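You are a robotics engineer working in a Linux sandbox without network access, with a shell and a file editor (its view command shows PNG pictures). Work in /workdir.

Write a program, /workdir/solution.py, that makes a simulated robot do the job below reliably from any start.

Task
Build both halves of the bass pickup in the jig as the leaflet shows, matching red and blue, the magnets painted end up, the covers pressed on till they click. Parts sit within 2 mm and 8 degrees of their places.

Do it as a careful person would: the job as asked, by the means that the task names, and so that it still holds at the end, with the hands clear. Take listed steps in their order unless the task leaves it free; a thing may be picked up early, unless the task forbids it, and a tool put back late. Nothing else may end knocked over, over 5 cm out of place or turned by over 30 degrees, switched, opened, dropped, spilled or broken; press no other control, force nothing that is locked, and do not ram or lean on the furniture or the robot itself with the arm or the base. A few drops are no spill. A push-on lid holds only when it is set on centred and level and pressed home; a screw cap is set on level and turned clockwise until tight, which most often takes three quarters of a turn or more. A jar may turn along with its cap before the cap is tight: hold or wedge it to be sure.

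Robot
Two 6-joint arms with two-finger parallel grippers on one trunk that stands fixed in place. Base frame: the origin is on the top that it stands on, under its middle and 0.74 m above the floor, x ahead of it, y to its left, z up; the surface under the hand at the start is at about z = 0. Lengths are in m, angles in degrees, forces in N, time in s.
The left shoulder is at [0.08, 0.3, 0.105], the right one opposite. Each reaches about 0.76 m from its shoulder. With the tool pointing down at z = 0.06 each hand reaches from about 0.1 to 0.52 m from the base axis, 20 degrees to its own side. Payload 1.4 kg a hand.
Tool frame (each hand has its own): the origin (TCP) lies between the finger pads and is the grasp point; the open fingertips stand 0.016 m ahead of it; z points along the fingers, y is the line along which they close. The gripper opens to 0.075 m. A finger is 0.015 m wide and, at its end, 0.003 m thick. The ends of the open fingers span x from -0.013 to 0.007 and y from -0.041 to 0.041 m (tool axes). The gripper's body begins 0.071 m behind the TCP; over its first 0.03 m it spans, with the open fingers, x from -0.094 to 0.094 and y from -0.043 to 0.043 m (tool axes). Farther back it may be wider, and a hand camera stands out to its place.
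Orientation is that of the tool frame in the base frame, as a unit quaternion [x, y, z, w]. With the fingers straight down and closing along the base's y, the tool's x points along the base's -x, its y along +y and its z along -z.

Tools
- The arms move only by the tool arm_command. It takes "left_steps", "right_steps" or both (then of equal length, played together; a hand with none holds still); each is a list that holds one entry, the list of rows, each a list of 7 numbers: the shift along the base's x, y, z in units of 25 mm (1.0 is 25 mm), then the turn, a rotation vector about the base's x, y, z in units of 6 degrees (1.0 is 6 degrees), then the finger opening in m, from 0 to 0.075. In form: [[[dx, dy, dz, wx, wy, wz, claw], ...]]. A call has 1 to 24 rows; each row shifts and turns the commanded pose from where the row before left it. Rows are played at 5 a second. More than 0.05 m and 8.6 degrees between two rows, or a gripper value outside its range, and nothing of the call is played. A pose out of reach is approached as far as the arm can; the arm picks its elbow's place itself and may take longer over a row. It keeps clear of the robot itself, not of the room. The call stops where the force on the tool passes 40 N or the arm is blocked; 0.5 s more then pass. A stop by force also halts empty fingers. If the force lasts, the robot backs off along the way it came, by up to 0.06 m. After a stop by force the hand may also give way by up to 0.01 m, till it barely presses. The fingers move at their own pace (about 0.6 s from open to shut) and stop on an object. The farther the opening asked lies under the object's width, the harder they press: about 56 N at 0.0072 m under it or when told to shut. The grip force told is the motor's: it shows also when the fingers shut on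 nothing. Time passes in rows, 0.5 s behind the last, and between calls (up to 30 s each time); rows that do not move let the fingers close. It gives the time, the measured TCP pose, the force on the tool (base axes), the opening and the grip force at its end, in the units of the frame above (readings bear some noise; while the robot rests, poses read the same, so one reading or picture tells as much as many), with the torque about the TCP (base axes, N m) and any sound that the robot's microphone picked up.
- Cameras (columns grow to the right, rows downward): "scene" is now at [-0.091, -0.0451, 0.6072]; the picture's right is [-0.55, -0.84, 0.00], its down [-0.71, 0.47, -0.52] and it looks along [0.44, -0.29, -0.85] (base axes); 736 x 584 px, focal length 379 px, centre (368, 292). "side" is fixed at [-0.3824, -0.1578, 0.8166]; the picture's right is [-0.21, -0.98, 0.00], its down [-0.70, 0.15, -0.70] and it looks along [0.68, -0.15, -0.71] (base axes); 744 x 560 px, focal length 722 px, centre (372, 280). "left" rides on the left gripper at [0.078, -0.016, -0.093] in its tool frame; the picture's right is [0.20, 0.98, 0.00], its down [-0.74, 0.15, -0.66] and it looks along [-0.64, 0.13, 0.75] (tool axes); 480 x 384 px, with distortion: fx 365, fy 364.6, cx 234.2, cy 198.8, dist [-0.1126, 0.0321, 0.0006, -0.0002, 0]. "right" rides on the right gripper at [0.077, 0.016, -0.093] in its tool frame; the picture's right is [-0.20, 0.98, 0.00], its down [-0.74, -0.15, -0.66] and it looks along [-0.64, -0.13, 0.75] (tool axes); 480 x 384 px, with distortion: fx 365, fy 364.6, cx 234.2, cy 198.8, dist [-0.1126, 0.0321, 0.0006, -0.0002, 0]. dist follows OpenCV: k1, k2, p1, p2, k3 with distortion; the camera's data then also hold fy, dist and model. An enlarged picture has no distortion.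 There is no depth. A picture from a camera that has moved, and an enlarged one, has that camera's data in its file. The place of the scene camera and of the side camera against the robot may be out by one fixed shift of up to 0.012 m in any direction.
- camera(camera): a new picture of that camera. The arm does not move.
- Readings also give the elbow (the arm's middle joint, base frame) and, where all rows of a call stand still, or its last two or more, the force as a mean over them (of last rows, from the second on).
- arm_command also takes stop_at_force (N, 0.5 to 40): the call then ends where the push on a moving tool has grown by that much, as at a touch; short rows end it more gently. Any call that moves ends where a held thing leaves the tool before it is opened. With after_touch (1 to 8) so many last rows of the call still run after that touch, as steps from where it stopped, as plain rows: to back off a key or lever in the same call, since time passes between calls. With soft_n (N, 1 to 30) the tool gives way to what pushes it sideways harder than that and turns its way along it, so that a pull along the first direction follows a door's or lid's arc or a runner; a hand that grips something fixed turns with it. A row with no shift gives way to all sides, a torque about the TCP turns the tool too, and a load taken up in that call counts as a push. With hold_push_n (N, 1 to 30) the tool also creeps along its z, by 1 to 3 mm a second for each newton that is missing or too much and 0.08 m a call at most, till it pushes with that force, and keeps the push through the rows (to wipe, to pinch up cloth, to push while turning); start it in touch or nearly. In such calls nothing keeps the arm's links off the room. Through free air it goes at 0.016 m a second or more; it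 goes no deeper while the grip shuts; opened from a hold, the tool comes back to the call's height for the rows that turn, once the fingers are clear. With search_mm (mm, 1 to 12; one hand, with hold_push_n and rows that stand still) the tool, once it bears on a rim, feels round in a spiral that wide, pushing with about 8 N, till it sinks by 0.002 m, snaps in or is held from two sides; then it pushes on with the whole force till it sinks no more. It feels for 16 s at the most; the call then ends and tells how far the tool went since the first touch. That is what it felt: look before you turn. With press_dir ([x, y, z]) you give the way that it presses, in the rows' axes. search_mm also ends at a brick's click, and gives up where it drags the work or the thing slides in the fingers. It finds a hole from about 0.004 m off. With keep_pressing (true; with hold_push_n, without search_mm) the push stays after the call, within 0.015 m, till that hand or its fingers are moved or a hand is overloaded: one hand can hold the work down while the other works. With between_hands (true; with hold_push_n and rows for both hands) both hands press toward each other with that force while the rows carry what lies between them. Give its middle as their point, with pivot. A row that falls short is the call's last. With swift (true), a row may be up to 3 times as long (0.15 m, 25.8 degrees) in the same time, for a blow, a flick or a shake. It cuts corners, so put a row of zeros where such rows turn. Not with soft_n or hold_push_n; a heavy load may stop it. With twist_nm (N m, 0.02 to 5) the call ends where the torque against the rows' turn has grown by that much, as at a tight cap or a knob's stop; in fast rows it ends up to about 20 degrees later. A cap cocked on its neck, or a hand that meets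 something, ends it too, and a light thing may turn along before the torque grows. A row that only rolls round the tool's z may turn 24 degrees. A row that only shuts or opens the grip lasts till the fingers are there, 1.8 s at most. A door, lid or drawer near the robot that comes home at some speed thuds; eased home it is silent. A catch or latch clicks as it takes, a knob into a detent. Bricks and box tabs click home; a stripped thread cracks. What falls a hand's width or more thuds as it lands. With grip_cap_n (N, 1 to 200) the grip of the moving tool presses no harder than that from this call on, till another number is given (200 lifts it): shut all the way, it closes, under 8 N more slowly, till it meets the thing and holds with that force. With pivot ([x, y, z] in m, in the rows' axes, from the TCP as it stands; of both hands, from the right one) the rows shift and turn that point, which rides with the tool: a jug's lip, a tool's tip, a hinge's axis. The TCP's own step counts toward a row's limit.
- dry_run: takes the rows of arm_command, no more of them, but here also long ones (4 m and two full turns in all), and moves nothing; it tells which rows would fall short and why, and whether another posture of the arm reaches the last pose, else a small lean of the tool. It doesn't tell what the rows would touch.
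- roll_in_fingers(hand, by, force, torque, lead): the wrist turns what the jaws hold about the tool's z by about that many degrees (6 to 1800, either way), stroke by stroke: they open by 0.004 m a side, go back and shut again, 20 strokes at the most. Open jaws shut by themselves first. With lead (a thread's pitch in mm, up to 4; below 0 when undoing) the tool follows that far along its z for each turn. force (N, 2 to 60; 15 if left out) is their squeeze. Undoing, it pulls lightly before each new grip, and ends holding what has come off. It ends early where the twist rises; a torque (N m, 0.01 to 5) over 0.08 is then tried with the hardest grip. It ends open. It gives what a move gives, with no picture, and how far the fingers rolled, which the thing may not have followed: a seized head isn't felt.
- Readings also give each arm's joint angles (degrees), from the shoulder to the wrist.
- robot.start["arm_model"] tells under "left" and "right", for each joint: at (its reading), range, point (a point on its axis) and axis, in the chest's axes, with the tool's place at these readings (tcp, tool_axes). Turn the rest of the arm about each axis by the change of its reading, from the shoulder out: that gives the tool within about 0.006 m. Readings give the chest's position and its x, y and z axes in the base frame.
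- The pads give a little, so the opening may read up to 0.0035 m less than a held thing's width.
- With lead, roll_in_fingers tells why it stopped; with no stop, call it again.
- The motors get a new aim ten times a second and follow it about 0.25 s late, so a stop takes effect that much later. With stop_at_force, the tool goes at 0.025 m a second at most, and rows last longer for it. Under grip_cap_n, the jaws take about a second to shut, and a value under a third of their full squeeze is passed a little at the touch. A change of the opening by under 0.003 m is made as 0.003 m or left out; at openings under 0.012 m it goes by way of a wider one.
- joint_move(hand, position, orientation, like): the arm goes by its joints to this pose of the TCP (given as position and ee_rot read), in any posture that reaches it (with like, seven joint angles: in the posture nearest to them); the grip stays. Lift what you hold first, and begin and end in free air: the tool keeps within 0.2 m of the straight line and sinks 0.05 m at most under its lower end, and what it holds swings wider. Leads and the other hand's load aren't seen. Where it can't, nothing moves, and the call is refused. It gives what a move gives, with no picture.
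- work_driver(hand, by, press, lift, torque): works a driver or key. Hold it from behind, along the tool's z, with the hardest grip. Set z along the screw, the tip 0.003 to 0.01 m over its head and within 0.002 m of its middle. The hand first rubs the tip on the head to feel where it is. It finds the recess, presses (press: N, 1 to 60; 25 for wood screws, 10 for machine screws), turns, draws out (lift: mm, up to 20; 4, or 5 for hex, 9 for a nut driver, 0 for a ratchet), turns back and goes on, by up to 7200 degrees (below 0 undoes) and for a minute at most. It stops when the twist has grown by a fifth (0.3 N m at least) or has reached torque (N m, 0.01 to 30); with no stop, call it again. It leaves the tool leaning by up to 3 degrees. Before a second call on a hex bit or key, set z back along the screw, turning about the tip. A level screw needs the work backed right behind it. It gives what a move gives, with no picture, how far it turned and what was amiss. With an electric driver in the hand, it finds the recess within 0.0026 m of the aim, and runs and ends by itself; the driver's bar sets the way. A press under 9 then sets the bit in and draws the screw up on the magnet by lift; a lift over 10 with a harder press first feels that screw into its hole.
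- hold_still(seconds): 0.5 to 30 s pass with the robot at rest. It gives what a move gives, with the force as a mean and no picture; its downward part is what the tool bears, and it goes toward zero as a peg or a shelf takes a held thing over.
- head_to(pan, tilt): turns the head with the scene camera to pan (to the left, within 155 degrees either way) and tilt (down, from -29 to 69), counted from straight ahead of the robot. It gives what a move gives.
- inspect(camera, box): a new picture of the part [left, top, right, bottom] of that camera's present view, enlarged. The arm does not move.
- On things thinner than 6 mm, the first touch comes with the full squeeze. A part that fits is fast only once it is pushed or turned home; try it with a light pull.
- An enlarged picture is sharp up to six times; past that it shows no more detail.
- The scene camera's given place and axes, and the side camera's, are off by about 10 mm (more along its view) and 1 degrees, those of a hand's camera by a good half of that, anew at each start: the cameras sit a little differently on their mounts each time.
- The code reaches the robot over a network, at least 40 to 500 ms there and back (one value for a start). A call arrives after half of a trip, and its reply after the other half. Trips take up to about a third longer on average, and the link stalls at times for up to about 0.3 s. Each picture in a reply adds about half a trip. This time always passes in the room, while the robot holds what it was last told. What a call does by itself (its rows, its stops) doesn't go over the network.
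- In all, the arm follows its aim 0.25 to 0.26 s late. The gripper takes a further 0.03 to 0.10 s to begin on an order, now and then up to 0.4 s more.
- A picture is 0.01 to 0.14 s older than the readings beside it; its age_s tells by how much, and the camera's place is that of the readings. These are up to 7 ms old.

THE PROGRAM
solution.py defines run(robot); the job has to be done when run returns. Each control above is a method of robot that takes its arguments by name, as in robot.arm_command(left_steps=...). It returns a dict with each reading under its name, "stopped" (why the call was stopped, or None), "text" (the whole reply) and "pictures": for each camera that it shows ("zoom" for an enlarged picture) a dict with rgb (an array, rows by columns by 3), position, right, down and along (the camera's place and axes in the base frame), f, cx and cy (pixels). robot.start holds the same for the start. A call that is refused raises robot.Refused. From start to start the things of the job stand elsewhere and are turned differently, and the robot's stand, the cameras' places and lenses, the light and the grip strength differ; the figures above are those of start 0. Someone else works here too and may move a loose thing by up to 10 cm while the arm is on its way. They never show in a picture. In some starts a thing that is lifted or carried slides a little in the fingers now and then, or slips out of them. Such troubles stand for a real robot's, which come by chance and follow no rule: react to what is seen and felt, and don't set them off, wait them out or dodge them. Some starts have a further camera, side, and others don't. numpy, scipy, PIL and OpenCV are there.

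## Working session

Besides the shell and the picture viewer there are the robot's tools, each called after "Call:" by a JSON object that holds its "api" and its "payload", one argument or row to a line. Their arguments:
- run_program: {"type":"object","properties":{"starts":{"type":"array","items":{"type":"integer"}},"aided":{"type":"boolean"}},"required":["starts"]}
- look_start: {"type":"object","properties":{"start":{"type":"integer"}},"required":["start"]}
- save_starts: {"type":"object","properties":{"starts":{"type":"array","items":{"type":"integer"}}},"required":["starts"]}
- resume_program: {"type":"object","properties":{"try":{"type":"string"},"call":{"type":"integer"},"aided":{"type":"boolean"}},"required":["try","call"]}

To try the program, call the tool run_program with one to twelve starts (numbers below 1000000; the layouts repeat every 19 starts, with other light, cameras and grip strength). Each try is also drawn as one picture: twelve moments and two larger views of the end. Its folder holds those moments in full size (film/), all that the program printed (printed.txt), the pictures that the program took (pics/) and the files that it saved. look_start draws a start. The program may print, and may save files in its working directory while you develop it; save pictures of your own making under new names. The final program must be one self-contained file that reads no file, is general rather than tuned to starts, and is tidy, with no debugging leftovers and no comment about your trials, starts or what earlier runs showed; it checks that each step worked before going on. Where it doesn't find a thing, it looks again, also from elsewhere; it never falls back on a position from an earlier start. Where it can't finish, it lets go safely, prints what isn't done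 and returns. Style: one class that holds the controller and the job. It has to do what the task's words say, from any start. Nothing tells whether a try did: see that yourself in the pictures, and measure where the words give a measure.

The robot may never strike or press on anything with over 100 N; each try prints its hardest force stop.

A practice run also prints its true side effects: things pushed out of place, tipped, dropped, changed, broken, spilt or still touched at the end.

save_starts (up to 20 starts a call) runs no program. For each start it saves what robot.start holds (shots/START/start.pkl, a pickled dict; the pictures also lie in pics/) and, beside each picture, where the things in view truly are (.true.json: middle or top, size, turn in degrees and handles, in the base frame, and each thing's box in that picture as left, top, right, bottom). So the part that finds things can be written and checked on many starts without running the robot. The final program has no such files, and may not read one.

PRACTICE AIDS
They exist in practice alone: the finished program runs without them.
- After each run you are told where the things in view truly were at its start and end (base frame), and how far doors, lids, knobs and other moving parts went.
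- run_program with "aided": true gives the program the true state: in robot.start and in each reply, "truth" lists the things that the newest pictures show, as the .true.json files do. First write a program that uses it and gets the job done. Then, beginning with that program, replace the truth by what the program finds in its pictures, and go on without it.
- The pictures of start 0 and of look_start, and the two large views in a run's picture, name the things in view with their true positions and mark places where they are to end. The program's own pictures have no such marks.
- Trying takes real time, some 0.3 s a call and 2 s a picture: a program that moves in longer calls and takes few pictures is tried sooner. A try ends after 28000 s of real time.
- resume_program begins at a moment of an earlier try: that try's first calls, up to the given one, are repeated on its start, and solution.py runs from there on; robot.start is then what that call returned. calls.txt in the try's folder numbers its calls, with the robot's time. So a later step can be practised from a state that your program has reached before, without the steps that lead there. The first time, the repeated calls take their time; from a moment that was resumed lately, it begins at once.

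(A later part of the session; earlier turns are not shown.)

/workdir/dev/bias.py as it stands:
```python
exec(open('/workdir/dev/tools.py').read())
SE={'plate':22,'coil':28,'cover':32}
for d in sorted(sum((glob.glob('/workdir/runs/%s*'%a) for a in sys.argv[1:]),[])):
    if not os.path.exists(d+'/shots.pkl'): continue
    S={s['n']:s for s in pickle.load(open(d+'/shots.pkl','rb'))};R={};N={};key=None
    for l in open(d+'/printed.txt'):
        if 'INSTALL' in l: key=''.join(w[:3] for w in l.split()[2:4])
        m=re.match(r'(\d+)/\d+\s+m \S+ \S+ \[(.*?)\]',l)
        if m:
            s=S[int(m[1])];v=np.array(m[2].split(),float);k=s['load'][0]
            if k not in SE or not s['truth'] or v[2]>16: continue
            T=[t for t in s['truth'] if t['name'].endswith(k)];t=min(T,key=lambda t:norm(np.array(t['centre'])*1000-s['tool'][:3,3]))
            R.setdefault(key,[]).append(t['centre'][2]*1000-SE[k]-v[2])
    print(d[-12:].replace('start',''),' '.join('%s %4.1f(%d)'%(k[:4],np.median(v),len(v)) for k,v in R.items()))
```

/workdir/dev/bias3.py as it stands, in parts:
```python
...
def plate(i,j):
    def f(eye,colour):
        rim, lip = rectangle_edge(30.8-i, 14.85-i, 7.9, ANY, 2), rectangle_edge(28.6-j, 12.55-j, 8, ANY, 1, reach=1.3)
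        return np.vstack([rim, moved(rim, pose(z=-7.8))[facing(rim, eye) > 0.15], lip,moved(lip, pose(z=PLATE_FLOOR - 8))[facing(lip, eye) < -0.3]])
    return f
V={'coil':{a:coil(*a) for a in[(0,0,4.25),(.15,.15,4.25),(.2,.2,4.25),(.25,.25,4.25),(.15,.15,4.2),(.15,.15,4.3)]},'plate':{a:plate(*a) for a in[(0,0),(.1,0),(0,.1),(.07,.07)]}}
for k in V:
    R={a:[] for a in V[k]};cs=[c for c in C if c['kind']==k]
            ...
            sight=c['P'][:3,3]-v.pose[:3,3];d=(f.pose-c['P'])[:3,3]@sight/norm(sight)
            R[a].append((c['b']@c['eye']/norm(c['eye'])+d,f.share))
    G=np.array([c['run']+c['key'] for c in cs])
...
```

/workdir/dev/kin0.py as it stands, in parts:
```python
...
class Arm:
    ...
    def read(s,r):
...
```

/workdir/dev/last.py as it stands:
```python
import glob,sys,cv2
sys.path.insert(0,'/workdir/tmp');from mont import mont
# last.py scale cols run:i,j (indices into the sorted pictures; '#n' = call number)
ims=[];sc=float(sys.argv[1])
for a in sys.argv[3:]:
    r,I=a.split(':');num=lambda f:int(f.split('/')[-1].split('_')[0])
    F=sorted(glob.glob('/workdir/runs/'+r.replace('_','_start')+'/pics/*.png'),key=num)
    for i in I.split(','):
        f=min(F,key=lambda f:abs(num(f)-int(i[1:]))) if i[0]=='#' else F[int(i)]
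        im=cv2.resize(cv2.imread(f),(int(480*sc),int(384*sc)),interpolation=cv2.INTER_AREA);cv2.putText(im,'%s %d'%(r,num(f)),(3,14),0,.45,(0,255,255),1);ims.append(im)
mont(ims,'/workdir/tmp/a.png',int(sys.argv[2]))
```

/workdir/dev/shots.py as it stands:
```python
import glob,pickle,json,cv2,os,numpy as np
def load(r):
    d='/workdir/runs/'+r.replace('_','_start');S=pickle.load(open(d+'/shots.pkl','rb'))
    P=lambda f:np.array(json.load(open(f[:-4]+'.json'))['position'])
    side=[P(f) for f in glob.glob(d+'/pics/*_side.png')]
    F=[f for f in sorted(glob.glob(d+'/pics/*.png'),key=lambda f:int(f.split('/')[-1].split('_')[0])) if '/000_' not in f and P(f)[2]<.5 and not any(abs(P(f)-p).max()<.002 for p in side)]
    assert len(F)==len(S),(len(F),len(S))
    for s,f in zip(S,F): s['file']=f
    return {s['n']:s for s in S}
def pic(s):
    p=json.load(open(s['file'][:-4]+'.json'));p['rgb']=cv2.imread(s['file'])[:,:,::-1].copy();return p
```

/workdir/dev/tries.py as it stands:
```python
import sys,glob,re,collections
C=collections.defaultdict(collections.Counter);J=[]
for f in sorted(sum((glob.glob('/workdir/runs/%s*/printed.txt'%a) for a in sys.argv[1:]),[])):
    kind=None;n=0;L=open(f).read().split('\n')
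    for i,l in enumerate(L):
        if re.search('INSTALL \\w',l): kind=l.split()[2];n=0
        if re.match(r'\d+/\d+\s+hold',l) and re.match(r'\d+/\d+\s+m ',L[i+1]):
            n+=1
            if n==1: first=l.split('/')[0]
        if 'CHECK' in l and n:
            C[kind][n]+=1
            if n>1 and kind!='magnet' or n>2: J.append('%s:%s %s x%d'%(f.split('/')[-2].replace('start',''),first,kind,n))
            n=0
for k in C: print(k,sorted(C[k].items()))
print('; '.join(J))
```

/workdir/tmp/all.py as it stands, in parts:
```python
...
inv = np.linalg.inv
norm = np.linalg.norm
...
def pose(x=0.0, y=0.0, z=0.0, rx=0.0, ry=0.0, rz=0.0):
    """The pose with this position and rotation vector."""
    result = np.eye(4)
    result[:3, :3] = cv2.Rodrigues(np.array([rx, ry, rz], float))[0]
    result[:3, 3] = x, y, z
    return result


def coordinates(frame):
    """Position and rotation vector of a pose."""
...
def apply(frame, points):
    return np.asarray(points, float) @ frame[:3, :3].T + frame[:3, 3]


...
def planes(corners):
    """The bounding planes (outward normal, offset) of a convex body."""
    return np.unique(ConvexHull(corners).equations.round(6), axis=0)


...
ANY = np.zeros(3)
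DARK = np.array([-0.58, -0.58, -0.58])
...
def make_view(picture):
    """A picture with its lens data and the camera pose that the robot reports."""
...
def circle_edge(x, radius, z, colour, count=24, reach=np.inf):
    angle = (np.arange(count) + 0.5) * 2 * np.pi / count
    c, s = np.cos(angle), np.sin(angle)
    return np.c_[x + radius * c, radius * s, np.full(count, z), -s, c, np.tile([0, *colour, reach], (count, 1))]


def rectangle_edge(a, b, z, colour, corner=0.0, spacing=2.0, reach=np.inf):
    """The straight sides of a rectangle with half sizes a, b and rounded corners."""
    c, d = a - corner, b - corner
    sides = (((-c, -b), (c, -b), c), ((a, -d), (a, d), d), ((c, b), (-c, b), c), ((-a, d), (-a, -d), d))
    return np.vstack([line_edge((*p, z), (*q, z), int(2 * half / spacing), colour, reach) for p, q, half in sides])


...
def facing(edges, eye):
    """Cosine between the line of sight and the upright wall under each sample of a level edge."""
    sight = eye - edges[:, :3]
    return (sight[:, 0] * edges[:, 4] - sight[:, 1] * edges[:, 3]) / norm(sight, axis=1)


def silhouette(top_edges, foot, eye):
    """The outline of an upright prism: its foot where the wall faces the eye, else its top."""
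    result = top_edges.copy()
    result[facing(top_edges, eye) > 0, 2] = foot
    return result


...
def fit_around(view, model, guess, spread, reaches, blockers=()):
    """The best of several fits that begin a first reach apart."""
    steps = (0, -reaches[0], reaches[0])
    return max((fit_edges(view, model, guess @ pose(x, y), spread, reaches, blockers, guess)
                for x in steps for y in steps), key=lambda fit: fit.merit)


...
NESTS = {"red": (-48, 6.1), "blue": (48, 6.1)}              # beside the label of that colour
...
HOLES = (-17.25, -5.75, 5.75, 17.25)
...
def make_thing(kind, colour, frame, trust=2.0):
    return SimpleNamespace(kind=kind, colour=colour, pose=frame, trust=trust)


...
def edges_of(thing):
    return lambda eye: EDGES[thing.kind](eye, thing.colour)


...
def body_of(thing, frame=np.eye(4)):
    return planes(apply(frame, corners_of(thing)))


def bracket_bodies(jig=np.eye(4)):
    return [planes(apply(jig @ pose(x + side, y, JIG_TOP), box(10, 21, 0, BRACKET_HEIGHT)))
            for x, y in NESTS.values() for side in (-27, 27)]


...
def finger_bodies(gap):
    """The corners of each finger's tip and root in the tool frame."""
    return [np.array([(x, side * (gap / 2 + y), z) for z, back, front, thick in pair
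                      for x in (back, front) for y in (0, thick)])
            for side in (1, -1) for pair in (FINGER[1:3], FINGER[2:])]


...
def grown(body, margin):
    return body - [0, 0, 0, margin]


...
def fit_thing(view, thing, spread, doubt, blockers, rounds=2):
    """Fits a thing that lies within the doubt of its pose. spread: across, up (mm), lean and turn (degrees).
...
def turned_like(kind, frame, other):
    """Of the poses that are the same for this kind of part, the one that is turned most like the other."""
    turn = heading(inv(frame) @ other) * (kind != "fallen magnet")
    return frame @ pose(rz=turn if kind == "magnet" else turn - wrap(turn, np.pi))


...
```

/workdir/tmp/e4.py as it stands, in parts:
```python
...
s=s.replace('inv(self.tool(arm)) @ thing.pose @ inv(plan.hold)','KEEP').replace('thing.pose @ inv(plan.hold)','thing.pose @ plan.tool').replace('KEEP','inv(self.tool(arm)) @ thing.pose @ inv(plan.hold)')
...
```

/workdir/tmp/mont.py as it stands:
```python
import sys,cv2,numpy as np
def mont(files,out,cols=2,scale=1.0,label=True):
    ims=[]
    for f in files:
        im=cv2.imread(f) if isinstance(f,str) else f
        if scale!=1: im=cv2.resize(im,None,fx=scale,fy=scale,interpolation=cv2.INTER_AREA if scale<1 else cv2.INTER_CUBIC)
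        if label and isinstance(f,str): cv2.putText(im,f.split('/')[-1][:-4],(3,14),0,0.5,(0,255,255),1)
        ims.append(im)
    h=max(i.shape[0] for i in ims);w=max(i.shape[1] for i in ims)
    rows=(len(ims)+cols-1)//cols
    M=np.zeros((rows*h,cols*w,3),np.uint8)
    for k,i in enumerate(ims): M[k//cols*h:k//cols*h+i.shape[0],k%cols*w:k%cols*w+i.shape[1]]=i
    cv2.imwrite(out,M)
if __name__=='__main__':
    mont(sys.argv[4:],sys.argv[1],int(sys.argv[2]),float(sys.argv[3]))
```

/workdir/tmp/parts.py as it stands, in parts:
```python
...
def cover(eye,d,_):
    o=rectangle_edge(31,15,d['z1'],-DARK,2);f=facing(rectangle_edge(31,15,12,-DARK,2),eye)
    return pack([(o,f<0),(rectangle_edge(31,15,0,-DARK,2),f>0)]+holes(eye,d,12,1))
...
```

```bash
cd /workdir && python3 dev/tries.py 036; python3 dev/bias.py 036; cat > dev/offline.py <<'EOF'
exec(open('/workdir/dev/tools.py').read())
S=load('036_1910');s=[s for s in S.values() if s['load'] and s['load'][0]=='cover' and len(s['fits'])>=2 and 'measure' in s['tag']][1]
D=inv(make_view(pic(s)).pose)@s['cam'];H=inv(s['cam'])@s['fits'][0]['pose'];J=s['fits'][-1]['pose'];TT=inv(s['cam'])@s['tool']
d='/workdir/runs/035_start1910/pics/'
def V(n):
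    v=make_view(pic(dict(file=d+'%d_zoom.png'%n)));v.pose=v.pose@D;return v
if __name__=='__main__':
  for n in [525,527,530,533,535,538,544,547,550,552,558,561,564,566,569,572,575,578,580,586,588,592,595,597,603,606,609,614,1393,1399,1402,1406,1408]:
    v=V(n);B=[planes(apply(v.pose@TT,c)) for c in finger_bodies({1406:42,1408:16}.get(n,31.5))]
    c=fit_thing(v,make_thing('cover',None,v.pose@H if n<1406 else J@pose(*NESTS['red'],27)),(5,5,2,1),5,B)
    f=fit_around(v,jig_edges,J,[6,6,4,.6,.6,1],(3,2,1,.5),B+[body_of(make_thing('cover',None,c.pose))]+[grown(body_of(make_thing(k,None,J@pose(*NESTS[h],z))),.5) for h in NESTS for k,z in(('plate',18),('coil',21))]);N=f.pose@pose(*NESTS['red'],26)
    print(n,'%.2f %.2f'%(f.share,c.share),(coordinates(inv(N)@turned_like('cover',c.pose,N))*U).round(1))
EOF
python3 dev/offline.py
```

```text
plate [(1, 4)]
coil [(1, 4)]
magnet [(1, 16)]
cover [(1, 4)]

36_1909 plar  0.5(3) plab  0.4(3) coir  0.1(3) coib  0.1(3) covr  0.7(3) covb  0.3(3)
36_1910 plar  0.8(3) plab  0.4(3) coir  0.2(2) coib  0.4(3) covr  0.4(3) covb  0.8(3)
525 0.88 0.92 [-0.4 -0.  12.5 -0.5 -0.1  0.1]
527 0.86 0.92 [-0.6  0.  12.4 -0.4  0.   0.1]
530 0.87 0.93 [-1.  -0.4  8.   0.9 -0.1  0.1]
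533 0.87 0.92 [-1.1 -1.1 13.7  1.1 -1.3 -0. ]
535 0.88 0.94 [-2.5 -0.5 13.6  0.2  0.2  0.2]
538 0.87 0.91 [-0.7 -0.7 13.4  0.1 -0.2  0.2]
544 0.87 0.89 [-0.8  0.3 13.7  0.3 -0.1  0.1]
547 0.79 0.98 [-1.4 -0.   8.   1.2 -0.1 -0. ]
550 0.87 0.92 [-1.2  0.2 16.1  1.4  0.  -0. ]
552 0.86 0.91 [-1.7 -0.2 13.2 -0.2 -0.3  0.4]
558 0.86 0.90 [ 0.1 -0.4 12.9 -0.4 -0.8  0.4]
561 0.86 0.96 [-0.5 -0.8  8.   1.1 -0.3  0.4]
564 0.85 0.92 [-0.7 -1.2 17.8  1.2  0.2  0.4]
566 0.82 0.95 [-0.3  2.4 13.2  0.7 -0.3  0.5]
569 0.84 0.93 [-1.4  0.5 13.5  0.2 -0.1  0.2]
572 0.85 0.92 [-1.7 -0.  13.6 -0.2  0.   0.2]
575 0.78 0.97 [-2.  -1.   8.3  0.7 -0.3  0.5]
578 0.86 0.92 [-2.1 -1.6 15.9  0.8 -0.1  0.5]
580 0.86 0.93 [-1.5 -0.5 11.9 -0.2  0.3  0.3]
586 0.87 0.95 [-1.2 -0.2 12.2 -0.2  0.2  0.2]
588 0.86 0.94 [-1.   0.3 12.2  0.   0.2  0.2]
592 0.80 0.96 [-1.2  0.2  7.9  1.  -0.3  0.1]
595 0.83 0.93 [-1.   0.5 17.   1.3 -0.1  0.2]
597 0.87 0.92 [-0.5 -0.2 13.2 -0.2 -0.5  0.3]
603 0.86 0.89 [ 0.9 -1.1 13.  -0.5 -0.8  0.3]
606 0.85 0.88 [-0.7 -0.4 13.4 -0.4 -0.4  0.2]
609 0.77 0.96 [-1.2 -0.6  8.   0.9 -0.1  0.4]
614 0.87 0.92 [-1.4 -0.8 35.   1.7  0.1  0.5]
1393 0.87 0.91 [ 0.9  1.3 13.2  0.7 -0.1  0. ]
1399 0.87 0.92 [-0.4  1.1 13.8  0.7  0.3 -0. ]
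1402 0.91 0.91 [-0.6 -0.7  0.8  0.4  0.  -0. ]
1406 0.92 0.93 [-0.9 -0.7  1.1  0.2 -0.   0. ]
1408 0.86 0.94 [-0.9 -0.7  1.1  0.2 -0.   0. ]
```

```bash
cd /workdir && cat > tmp/o2.py <<'EOF'
__name__='x';exec(open('/workdir/dev/offline.py').read())
N_=sorted(int(f.split('/')[-1].split('_')[0]) for f in glob.glob(d+'*_zoom.png'))
for n in [n for n in N_ if 300<n<400]:
    v=V(n)
    if norm((v.pose@TT)[:2,3]-apply(J,(*NESTS['red'],0))[:2])>40: continue
    B=[planes(apply(v.pose@TT,c)) for g in(10,20) for c in finger_bodies(g)]
    P=[make_thing(k,h,J@pose(*NESTS[h],z)) for h in NESTS for k,z in(('plate',18),('coil',21))]
    f=fit_around(v,jig_edges,J,[6,6,4,.6,.6,1],(3,2,1,.5),B+[grown(body_of(p),.5) for p in P]);N=f.pose@pose(*NESTS['red'],21)
    c=fit_around(v,edges_of(P[1]),N,[.7,.7,.1,.2,.2,1],(1.2,.7,.4),B+bracket_bodies(f.pose)+[body_of(make_thing('plate',None,N@pose(z=-3)))]+[body_of(make_thing('magnet',None,N@pose(x))) for x in HOLES])
    print(n,'%.2f %.2f %.0f'%(f.share,c.share,c.merit),(coordinates(inv(N)@c.pose)*U).round(1))
R=[]
for n in [n for n in N_ if 640<n<1403]:
    v=V(n);T=v.pose@TT
    if norm(T[:2,3]-apply(J,(*NESTS['red'],0))[:2])>30: continue
    B=[planes(apply(T,c)) for c in finger_bodies(31.5)]
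    c=fit_thing(v,make_thing('cover',None,v.pose@H),(5,5,2,1),5,B,rounds=0)
    if c.share<.8: continue
    H=inv(v.pose)@c.pose
    f=fit_around(v,jig_edges,J,[6,6,4,.6,.6,1],(3,2,1,.5),B+[body_of(make_thing('cover',None,c.pose))]);N=f.pose@pose(*NESTS['red'],26)
    e=(coordinates(inv(N)@turned_like('cover',c.pose,N))*U).round(1)
    if e[2]<9: R.append('%d:%s'%(n,','.join('%.1f'%x for x in e[[0,1,3,4,5]])))
print(' '.join(R))
EOF
timeout 570 python3 tmp/o2.py
```

```text
301 0.44 0.23 4 [ 0.3 -1.2 -0.   0.1  0.   0.4]
306 0.45 0.23 4 [ 0.3 -1.2 -0.   0.   0.   0.6]
309 0.45 0.22 3 [-0.3 -1.4 -0.   0.  -0.   0.5]
312 0.43 0.26 6 [ 1.  -1.2 -0.   0.1  0.   0.3]
329 0.89 0.98 71 [-1.  -1.   0.   0.  -0.1  0.3]
330 0.64 0.86 10 [-0.8 -0.7 -0.   0.  -0.  -0.2]
333 0.82 0.92 55 [-0.9 -1.   0.   0.  -0.  -0.1]
338 0.82 0.82 48 [-1.3 -0.9  0.   0.  -0.  -0. ]
343 0.79 0.81 40 [-1.1 -1.1  0.   0.  -0.1 -0.1]
346 0.84 0.52 17 [-1.3  0.8  0.  -0.  -0.   0.7]
776:4.4,-0.3,0.7,-0.3,0.4 793:-1.4,-0.8,0.2,-0.1,0.1 807:-0.2,0.2,-0.0,-0.1,0.1 824:3.6,-0.8,0.7,-0.3,0.1 834:-1.2,0.1,1.1,-0.1,0.3 844:-0.9,3.0,0.8,0.1,-0.0 888:-1.1,-0.5,0.4,0.3,0.0 904:4.3,-0.8,0.8,-0.2,0.2 916:4.9,-0.5,1.2,-0.2,0.1 939:-1.7,-0.6,0.5,-0.2,0.3 956:-1.1,0.5,0.4,0.2,0.4 966:-1.5,-1.4,0.4,0.2,0.2 1013:-1.4,-0.7,0.4,0.1,0.2 1026:4.1,-0.5,0.8,0.0,-0.3 1034:-0.3,0.5,0.6,0.2,-0.0 1045:-2.1,-1.0,0.4,-0.1,0.2 1071:-1.2,0.1,0.9,-0.1,0.2 1080:-1.5,-0.9,1.1,0.0,0.2 1119:-1.1,-0.7,0.5,-0.1,0.3 1129:-1.4,-0.8,0.8,-0.1,0.1 1138:-0.3,3.2,1.3,-0.2,0.2 1154:-2.2,-0.6,0.2,-0.1,0.2 1168:-1.0,-0.1,1.3,-0.5,0.4 1176:3.9,-1.7,1.1,-0.5,0.4 1224:-1.2,-0.3,0.4,-0.3,0.2 1232:-0.9,-0.4,1.1,-0.5,0.4 1243:-0.4,0.5,0.6,0.3,-0.4 1269:3.8,-1.1,1.3,-0.3,0.1 1291:-0.9,3.2,1.3,0.2,-0.3 1304:4.1,-1.0,1.3,-0.3,0.2 1348:-1.2,-0.8,0.4,-0.2,0.4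 1361:-0.9,-0.5,-0.3,-0.0,0.5 1374:-0.7,1.1,1.5,-0.3,0.5 1388:-2.4,-1.0,0.7,-0.2,0.5 1402:-0.5,-0.7,0.4,-0.0,-0.0
```

```bash
cd /workdir && cat > dev/stuck.py <<'EOF'
import sys,glob,re,numpy as np
K=sys.argv[1]
for f in sorted(sum((glob.glob('/workdir/runs/%s*/printed.txt'%a) for a in sys.argv[2:]),[])):
    L=[l for l in open(f).read().split('\n') if ' off ' not in l];kind=None;out=[];drop=False
    for i,l in enumerate(L[:-2]):
        if 'INSTALL' in l: kind=l.split()[2]
        if 'TEST drop' in l and kind in(K,'magnet'): drop=True
        m=re.match(r'(\d+)/\d+\s+m \S+ \S+ \[(.*?)\] F \[(.*?)\]',l)
        if m and kind==K and not drop and ' hold ' in L[i+1] and ' m ' in L[i-1]:
            v=np.array(m[2].split(),float);out.append('(%s|%.0fN)'%(','.join('%.1f'%x for x in v),float(m[3].split()[2])))
    if out: print(f.split('/')[-2].replace('start',''),*out[:6])
EOF
python3 dev/stuck.py cover 01[3-9] 02 036; python3 dev/last.py 1 3 '035_1910:#523,#1340,#1119'
```

```text
Traceback (most recent call last):
  File "/workdir/dev/stuck.py", line 6, in <module>
    if 'INSTALL' in l: kind=l.split()[2]
                            ~~~~~~~~~^^^
IndexError: list index out of range
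```

View /workdir/tmp/a.png

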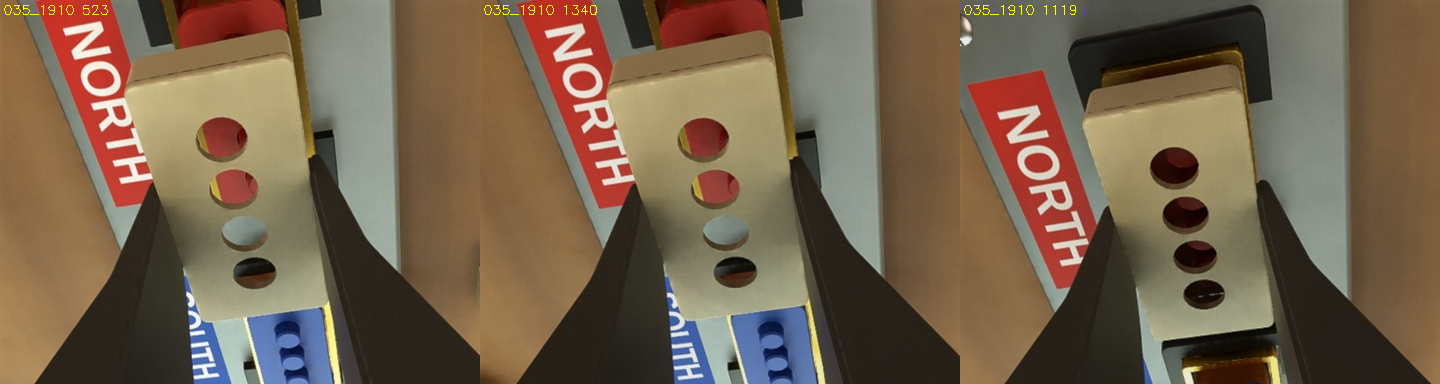

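```bash
cd /workdir && sed -i "s/if 'INSTALL' in l:/if re.search('INSTALL \\\\\\\\w',l):/" dev/stuck.py; python3 dev/stuck.py cover 01[3-9] 02 036
```

```text
017_104 (-1.1,0.6,7.8,-0.4,0.2,0.0|7N) (-1.9,-0.3,1.5,-0.6,4.2,0.4|6N) (0.5,-0.6,10.5,-0.2,0.1,0.1|12N) (0.4,-0.7,10.6,-0.1,-0.0,-0.0|13N) (1.2,0.2,10.5,-0.0,-0.1,0.1|12N) (0.7,-0.5,10.5,-0.0,-0.1,0.0|13N)
017_109 (0.5,1.4,10.7,-0.7,0.1,-0.2|8N) (0.0,-0.2,10.6,-0.8,-0.4,-0.1|7N) (0.1,1.0,10.9,0.8,0.5,-0.0|8N) (-0.6,0.3,10.3,-0.6,-0.3,0.3|8N) (-1.6,0.7,11.0,-0.7,0.7,-0.1|7N) (0.2,1.2,10.6,-0.1,-0.0,-0.3|7N)
017_96 (-0.6,1.7,10.8,-0.9,0.2,0.0|5N) (0.8,1.1,10.8,1.0,0.4,-0.2|13N) (0.6,0.4,10.2,-0.8,-0.5,0.2|12N) (-0.6,1.4,11.0,0.1,0.8,-0.2|6N) (0.2,-0.5,10.6,-0.4,-0.0,-0.3|14N) (-0.3,-0.6,10.8,-1.0,0.4,-0.0|8N)
018_115 (-1.2,-2.8,3.5,-0.2,-0.1,-0.1|3N)
018_127 (-0.2,1.8,8.0,0.2,-0.0,0.0|12N)
018_129 (-0.5,-0.7,20.8,-0.0,0.2,-0.1|14N) (-1.1,-0.4,20.8,0.2,-0.1,0.0|16N) (-1.4,-0.2,20.8,-0.0,-0.3,-0.1|14N) (-1.8,-0.1,20.8,-0.1,-0.3,-0.0|14N) (-1.9,-0.4,20.9,0.2,-0.1,-0.2|15N) (-2.4,-0.1,21.0,-0.6,0.2,0.1|14N)
019_140 (-0.6,2.4,8.7,1.4,-0.2,0.0|4N)
022_145 (0.4,0.4,7.9,1.0,0.3,-0.3|5N)
023_179 (1.3,0.8,8.5,1.4,0.9,0.1|4N)
029_193 (0.8,3.6,7.0,1.2,-0.3,-0.1|5N) (0.1,1.2,7.8,0.2,0.4,0.0|10N) (0.3,0.8,8.0,0.0,0.1,-0.0|10N) (-1.1,-0.0,8.3,0.5,-0.5,0.2|4N) (-0.0,1.9,7.8,0.4,0.1,-0.2|8N)
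```

```bash
cd /workdir && python3 - <<'EOF'
s=open('dev/bias3.py').read()
a=s.index("V={");b=s.index("for k in V")
s=s[:a]+'''def cover(i,j,r):
    def f(eye,colour):
        brow = rectangle_edge(31-i, 15-i, 11.7, ANY, 2, reach=1.6)
        return np.vstack([silhouette(rectangle_edge(31-i, 15-i, 11.7, ANY, 2), j, eye), brow[facing(brow, eye) > 0.25],*(circle_edge(x, r, 12, DARK) for x in HOLES)])
    return f
V={'cover':{a:cover(*a) for a in[(0,0,4.74),(.05,.05,4.72),(.1,.1,4.74),(.1,.1,4.7),(.1,0,4.7)]},'plate':{a:plate(*a) for a in[(.05,.05),(.1,.1)]}}
'''+s[b:]
s=s.replace("c['b']@c['eye']/norm(c['eye'])+d","c['b'][2]+d*c['eye'][2]/norm(c['eye'])")
open('tmp/b4.py','w').write(s)
EOF
python3 tmp/b4.py
```

```text
cover (0, 0, 4.74) bias 0.37 sd 0.29 share 0.920
cover (0.05, 0.05, 4.72) bias 0.10 sd 0.29 share 0.921
cover (0.1, 0.1, 4.74) bias -0.11 sd 0.30 share 0.922
cover (0.1, 0.1, 4.7) bias -0.17 sd 0.29 share 0.922
cover (0.1, 0, 4.7) bias -0.09 sd 0.30 share 0.924
plate (0.05, 0.05) bias 0.29 sd 0.35 share 0.823
plate (0.1, 0.1) bias -0.03 sd 0.34 share 0.825
```

```bash
cd /workdir && cp tmp/solution_035.py solution.py && wc -l src/*.py && cat src/c_models.py
```

```text
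  102 src/a_geometry.py
  160 src/b_edges.py
  155 src/c_models.py
  205 src/d_arm.py
  293 src/e_spot.py
   83 src/f_grasp.py
  156 src/m_motion.py
  234 src/n_look.py
  149 src/o_plan.py
  321 src/p_job.py
    4 src/z_run.py
 1862 total


# ---------------------------------------------------------------- the things and the hand

SIZES = {"plate": (31, 15, 8), "coil": (28, 12, 14), "magnet": (4, 4, 19), "fallen magnet": (9.5, 4, 8),
         "cover": (31, 15, 12), "holder": (70, 18, 12), "label": (32, 9, 0.2),
         "jig": (100, 45, 18)}                              # half length, half width, height
PART_COUNTS = {"plate": 2, "coil": 2, "magnet": 8, "cover": 2}
JIG_TOP = SIZES["jig"][2]
NESTS = {"red": (-48, 6.1), "blue": (48, 6.1)}              # beside the label of that colour
LABEL_ROW = -31
HOLES = (-17.25, -5.75, 5.75, 17.25)
PAINT = {"red": REDDER, "blue": BLUER}
PAINT_FOOT = 10.5                                           # a magnet is bare below this height
PAINT_MIDDLES = {"magnet": (0, 0, 14.7), "fallen magnet": (5.2, 0, 4)}
FALLEN = pose(-9.5, 0, 4, ry=np.pi / 2)                     # a magnet's own frame when it lies, painted end toward x
BRACKET_HEIGHT = 3.8
PLATE_FLOOR = 3.0
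LEAFLET = np.array([(-210, 0, 0), (210, 0, 0), (210, 135, 265), (-210, 135, 265), (-210, 193, 0), (210, 193, 0)])
LEAFLET_ZONE = np.vstack([LEAFLET, LEAFLET + (0, 0, 28)]) * (1.07, 1, 1)       # with a margin, except at its foot
GRIPPER_BODY = box(94, 43, -101, -71)
FINGERTIP = 16.0
FINGER = np.array([(-65, -90, 10, 28), (-45, -58, 10, 19), (-8, -24, 8, 5.5),
                   (FINGERTIP, -5, 7, 3)])                  # sections: z, back, front, thickness


def jig_edges(eye, colour=None):
    a, b, wall, end = 31.4, 15.45, 5.6, 17
    c, d = a + wall, b + wall
    sides = (((end, -d), (c - 3, -d), 8), ((c, 3 - d), (c, d - 3), 16), ((c - 3, d), (end, d), 8),
             ((end, d), (end, b), 2), ((end, b), (a, b), 6), ((a, b), (a, -b), 14),
             ((a, -b), (end, -b), 6), ((end, -b), (end, -d), 2))
    bracket = np.vstack([line_edge((*p, 0), (*q, 0), count, DARK) for p, q, count in sides])
    brackets = np.vstack([moved(bracket, pose(*nest, JIG_TOP + BRACKET_HEIGHT, rz=turn))
                          for nest in NESTS.values() for turn in (0, np.pi)])
    labels = [moved(rectangle_edge(31.95, 9, JIG_TOP, PAINT[name], spacing=3), pose(x, LABEL_ROW))
              for name, (x, _) in NESTS.items()]
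    rim = rectangle_edge(99.2, 44.5, JIG_TOP, BLUER, spacing=6)
    return np.vstack([silhouette(brackets, JIG_TOP, eye), *labels, rim[facing(rim, eye) < -0.1]])


def plate_edges(eye, colour=None):
    rim, lip = rectangle_edge(30.75, 14.8, 7.9, ANY, 2), rectangle_edge(28.55, 12.5, 8, ANY, 1, reach=1.3)
    return np.vstack([rim, moved(rim, pose(z=-7.8))[facing(rim, eye) > 0.15], lip,
                      moved(lip, pose(z=PLATE_FLOOR - 8))[facing(lip, eye) < -0.3]])


def coil_edges(eye, colour):
    flange = rectangle_edge(27.85, 11.85, 11.8, -DARK if colour == "red" else BLUER, 5, reach=1.2)
    return np.vstack([silhouette(rectangle_edge(27.85, 11.85, 13.85, PAINT[colour], 5), 0.15, eye),
                      flange[facing(flange, eye) > 0.3], *(circle_edge(x, 4.2, 14, DARK) for x in HOLES)])


def cover_edges(eye, colour=None):
    brow = rectangle_edge(31, 15, 11.7, ANY, 2, reach=1.6)
    return np.vstack([silhouette(rectangle_edge(31, 15, 11.7, ANY, 2), 0, eye), brow[facing(brow, eye) > 0.25],
                      *(circle_edge(x, 4.74, 12, DARK) for x in HOLES)])


def magnet_edges(eye, colour, foot=1.6, bare_reach=0.5):
    """The painted end's outline, and the bare end, which is faint where it stands and mirrors the table."""
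    def near(edges):
        return edges[facing(edges, eye) > 0]

    paint, toward = PAINT.get(colour, ANY), pose(rz=np.arctan2(eye[1], eye[0]))
    slope = (eye[2] - 19) / max(norm(eye[:2]), 1)
    flanks = [line_edge(*[(0, 4 * side, z) for z in heights[::side]], 6, ANY, reach) for side in (1, -1)
              for heights, reach in (((PAINT_FOOT, 18.4), np.inf), ((2, PAINT_FOOT), bare_reach))]
    top = circle_edge(0, 4, 19 - 0.6 * min(abs(slope), 1), paint * np.sign(slope), 32)
    edges = [moved(np.vstack(flanks), toward), top[facing(top, eye) * slope < 0],
             near(circle_edge(0, 4, PAINT_FOOT, paint, 32)), near(circle_edge(0, 4, foot, ANY, reach=bare_reach))]
    if slope > 0.3:
        edges += [near(circle_edge(0, radius, z, ANY, reach=0.35)) for radius, z in ((3.4, 19), (4, 18.4))]
    return np.vstack(edges)


def fallen_magnet_edges(eye, colour):
    return moved(magnet_edges(apply(inv(FALLEN), eye), colour, 0.7, np.inf), FALLEN)


def holder_edges(eye, colour=None):
    return np.vstack([silhouette(rectangle_edge(70, 18, 12, ANY, 2, spacing=5), 0, eye),
                      *(circle_edge(x, 5, 12, DARK, 12) for x in (-51, -17, 17, 51))])


def leaflet_edges(eye, colour=None):
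    return np.vstack([line_edge(LEAFLET[i], LEAFLET[(i + 1) % 4], 30, -DARK) for i in range(4)])


EDGES = {"plate": plate_edges, "coil": coil_edges, "cover": cover_edges, "magnet": magnet_edges,
         "fallen magnet": fallen_magnet_edges, "holder": holder_edges}


def make_thing(kind, colour, frame, trust=2.0):
    return SimpleNamespace(kind=kind, colour=colour, pose=frame, trust=trust)


def sort_of(thing):
    """What part a thing is, however it lies."""
    return thing.kind.split()[-1], thing.colour


def edges_of(thing):
    return lambda eye: EDGES[thing.kind](eye, thing.colour)


def corners_of(thing):
    half_length, half_width, height = SIZES[thing.kind]
    return apply(thing.pose, box(half_length, half_width, 0, height))


def body_of(thing, frame=np.eye(4)):
    return planes(apply(frame, corners_of(thing)))


def bracket_bodies(jig=np.eye(4)):
    return [planes(apply(jig @ pose(x + side, y, JIG_TOP), box(10, 21, 0, BRACKET_HEIGHT)))
            for x, y in NESTS.values() for side in (-27, 27)]


def finger_edges(eye, gap):
    """The fingers' outline in the tool frame."""
    outer = (((9.74, 18.29, -45), (7.89, 5.02, -8), 20), ((7.89, 4.79, 0), (7, 2.99, 14), 12),
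             ((7, 2.52, 14.54), (7, 0.52, 14.54), 2))
    inner = (((7, 0.52, 16), (-4, 0.52, 16), 8), ((-9.29, 0.52, 13), (-39.22, 0.52, -30), 20))
    edges = []
    for side in (1, -1):
        for *ends, count in outer + inner * bool(side * eye[1] < gap / 2 - 3):
            ends = [(x, side * (gap / 2 + y), z) for x, y, z in ends]
            edges.append(line_edge(*ends[::side], count, DARK))
    return np.vstack(edges)


def finger_bodies(gap):
    """The corners of each finger's tip and root in the tool frame."""
    return [np.array([(x, side * (gap / 2 + y), z) for z, back, front, thick in pair
                      for x in (back, front) for y in (0, thick)])
            for side in (1, -1) for pair in (FINGER[1:3], FINGER[2:])]


def hand_balls(gap, camera):
    """Balls (centre, radius) that fill the hand, in the tool frame."""
    balls = [(x, y, -72, 24) for x in (-75, -44, -12) for y in (-28, 28)]
    balls += [(*camera + (4, 0, -8), 22), (40, 0, -105, 22), (-44, 0, -120, 36), (-44, 0, -166, 40)]
    for z in (14.5, 11, 7, 2, -3, -9, -16, -25, -35, -47, -62):
        back, front, thick = (np.interp(z, FINGER[:, 0], column) for column in FINGER.T[1:])
        balls += [(x, side * (gap + thick) / 2, z, thick / 2)
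                  for x in np.linspace(back + thick / 2, front - thick / 2, 5) for side in (1, -1)]
    return np.array(balls, float)


def part_balls(kind):
    """Points round a part's underside, as balls without a radius."""
    half_length, half_width, _ = SIZES[kind]
    return np.array([(x, y, 0, 0) for x in np.linspace(-half_length, half_length, 7) for y in (-half_width, half_width)])
```

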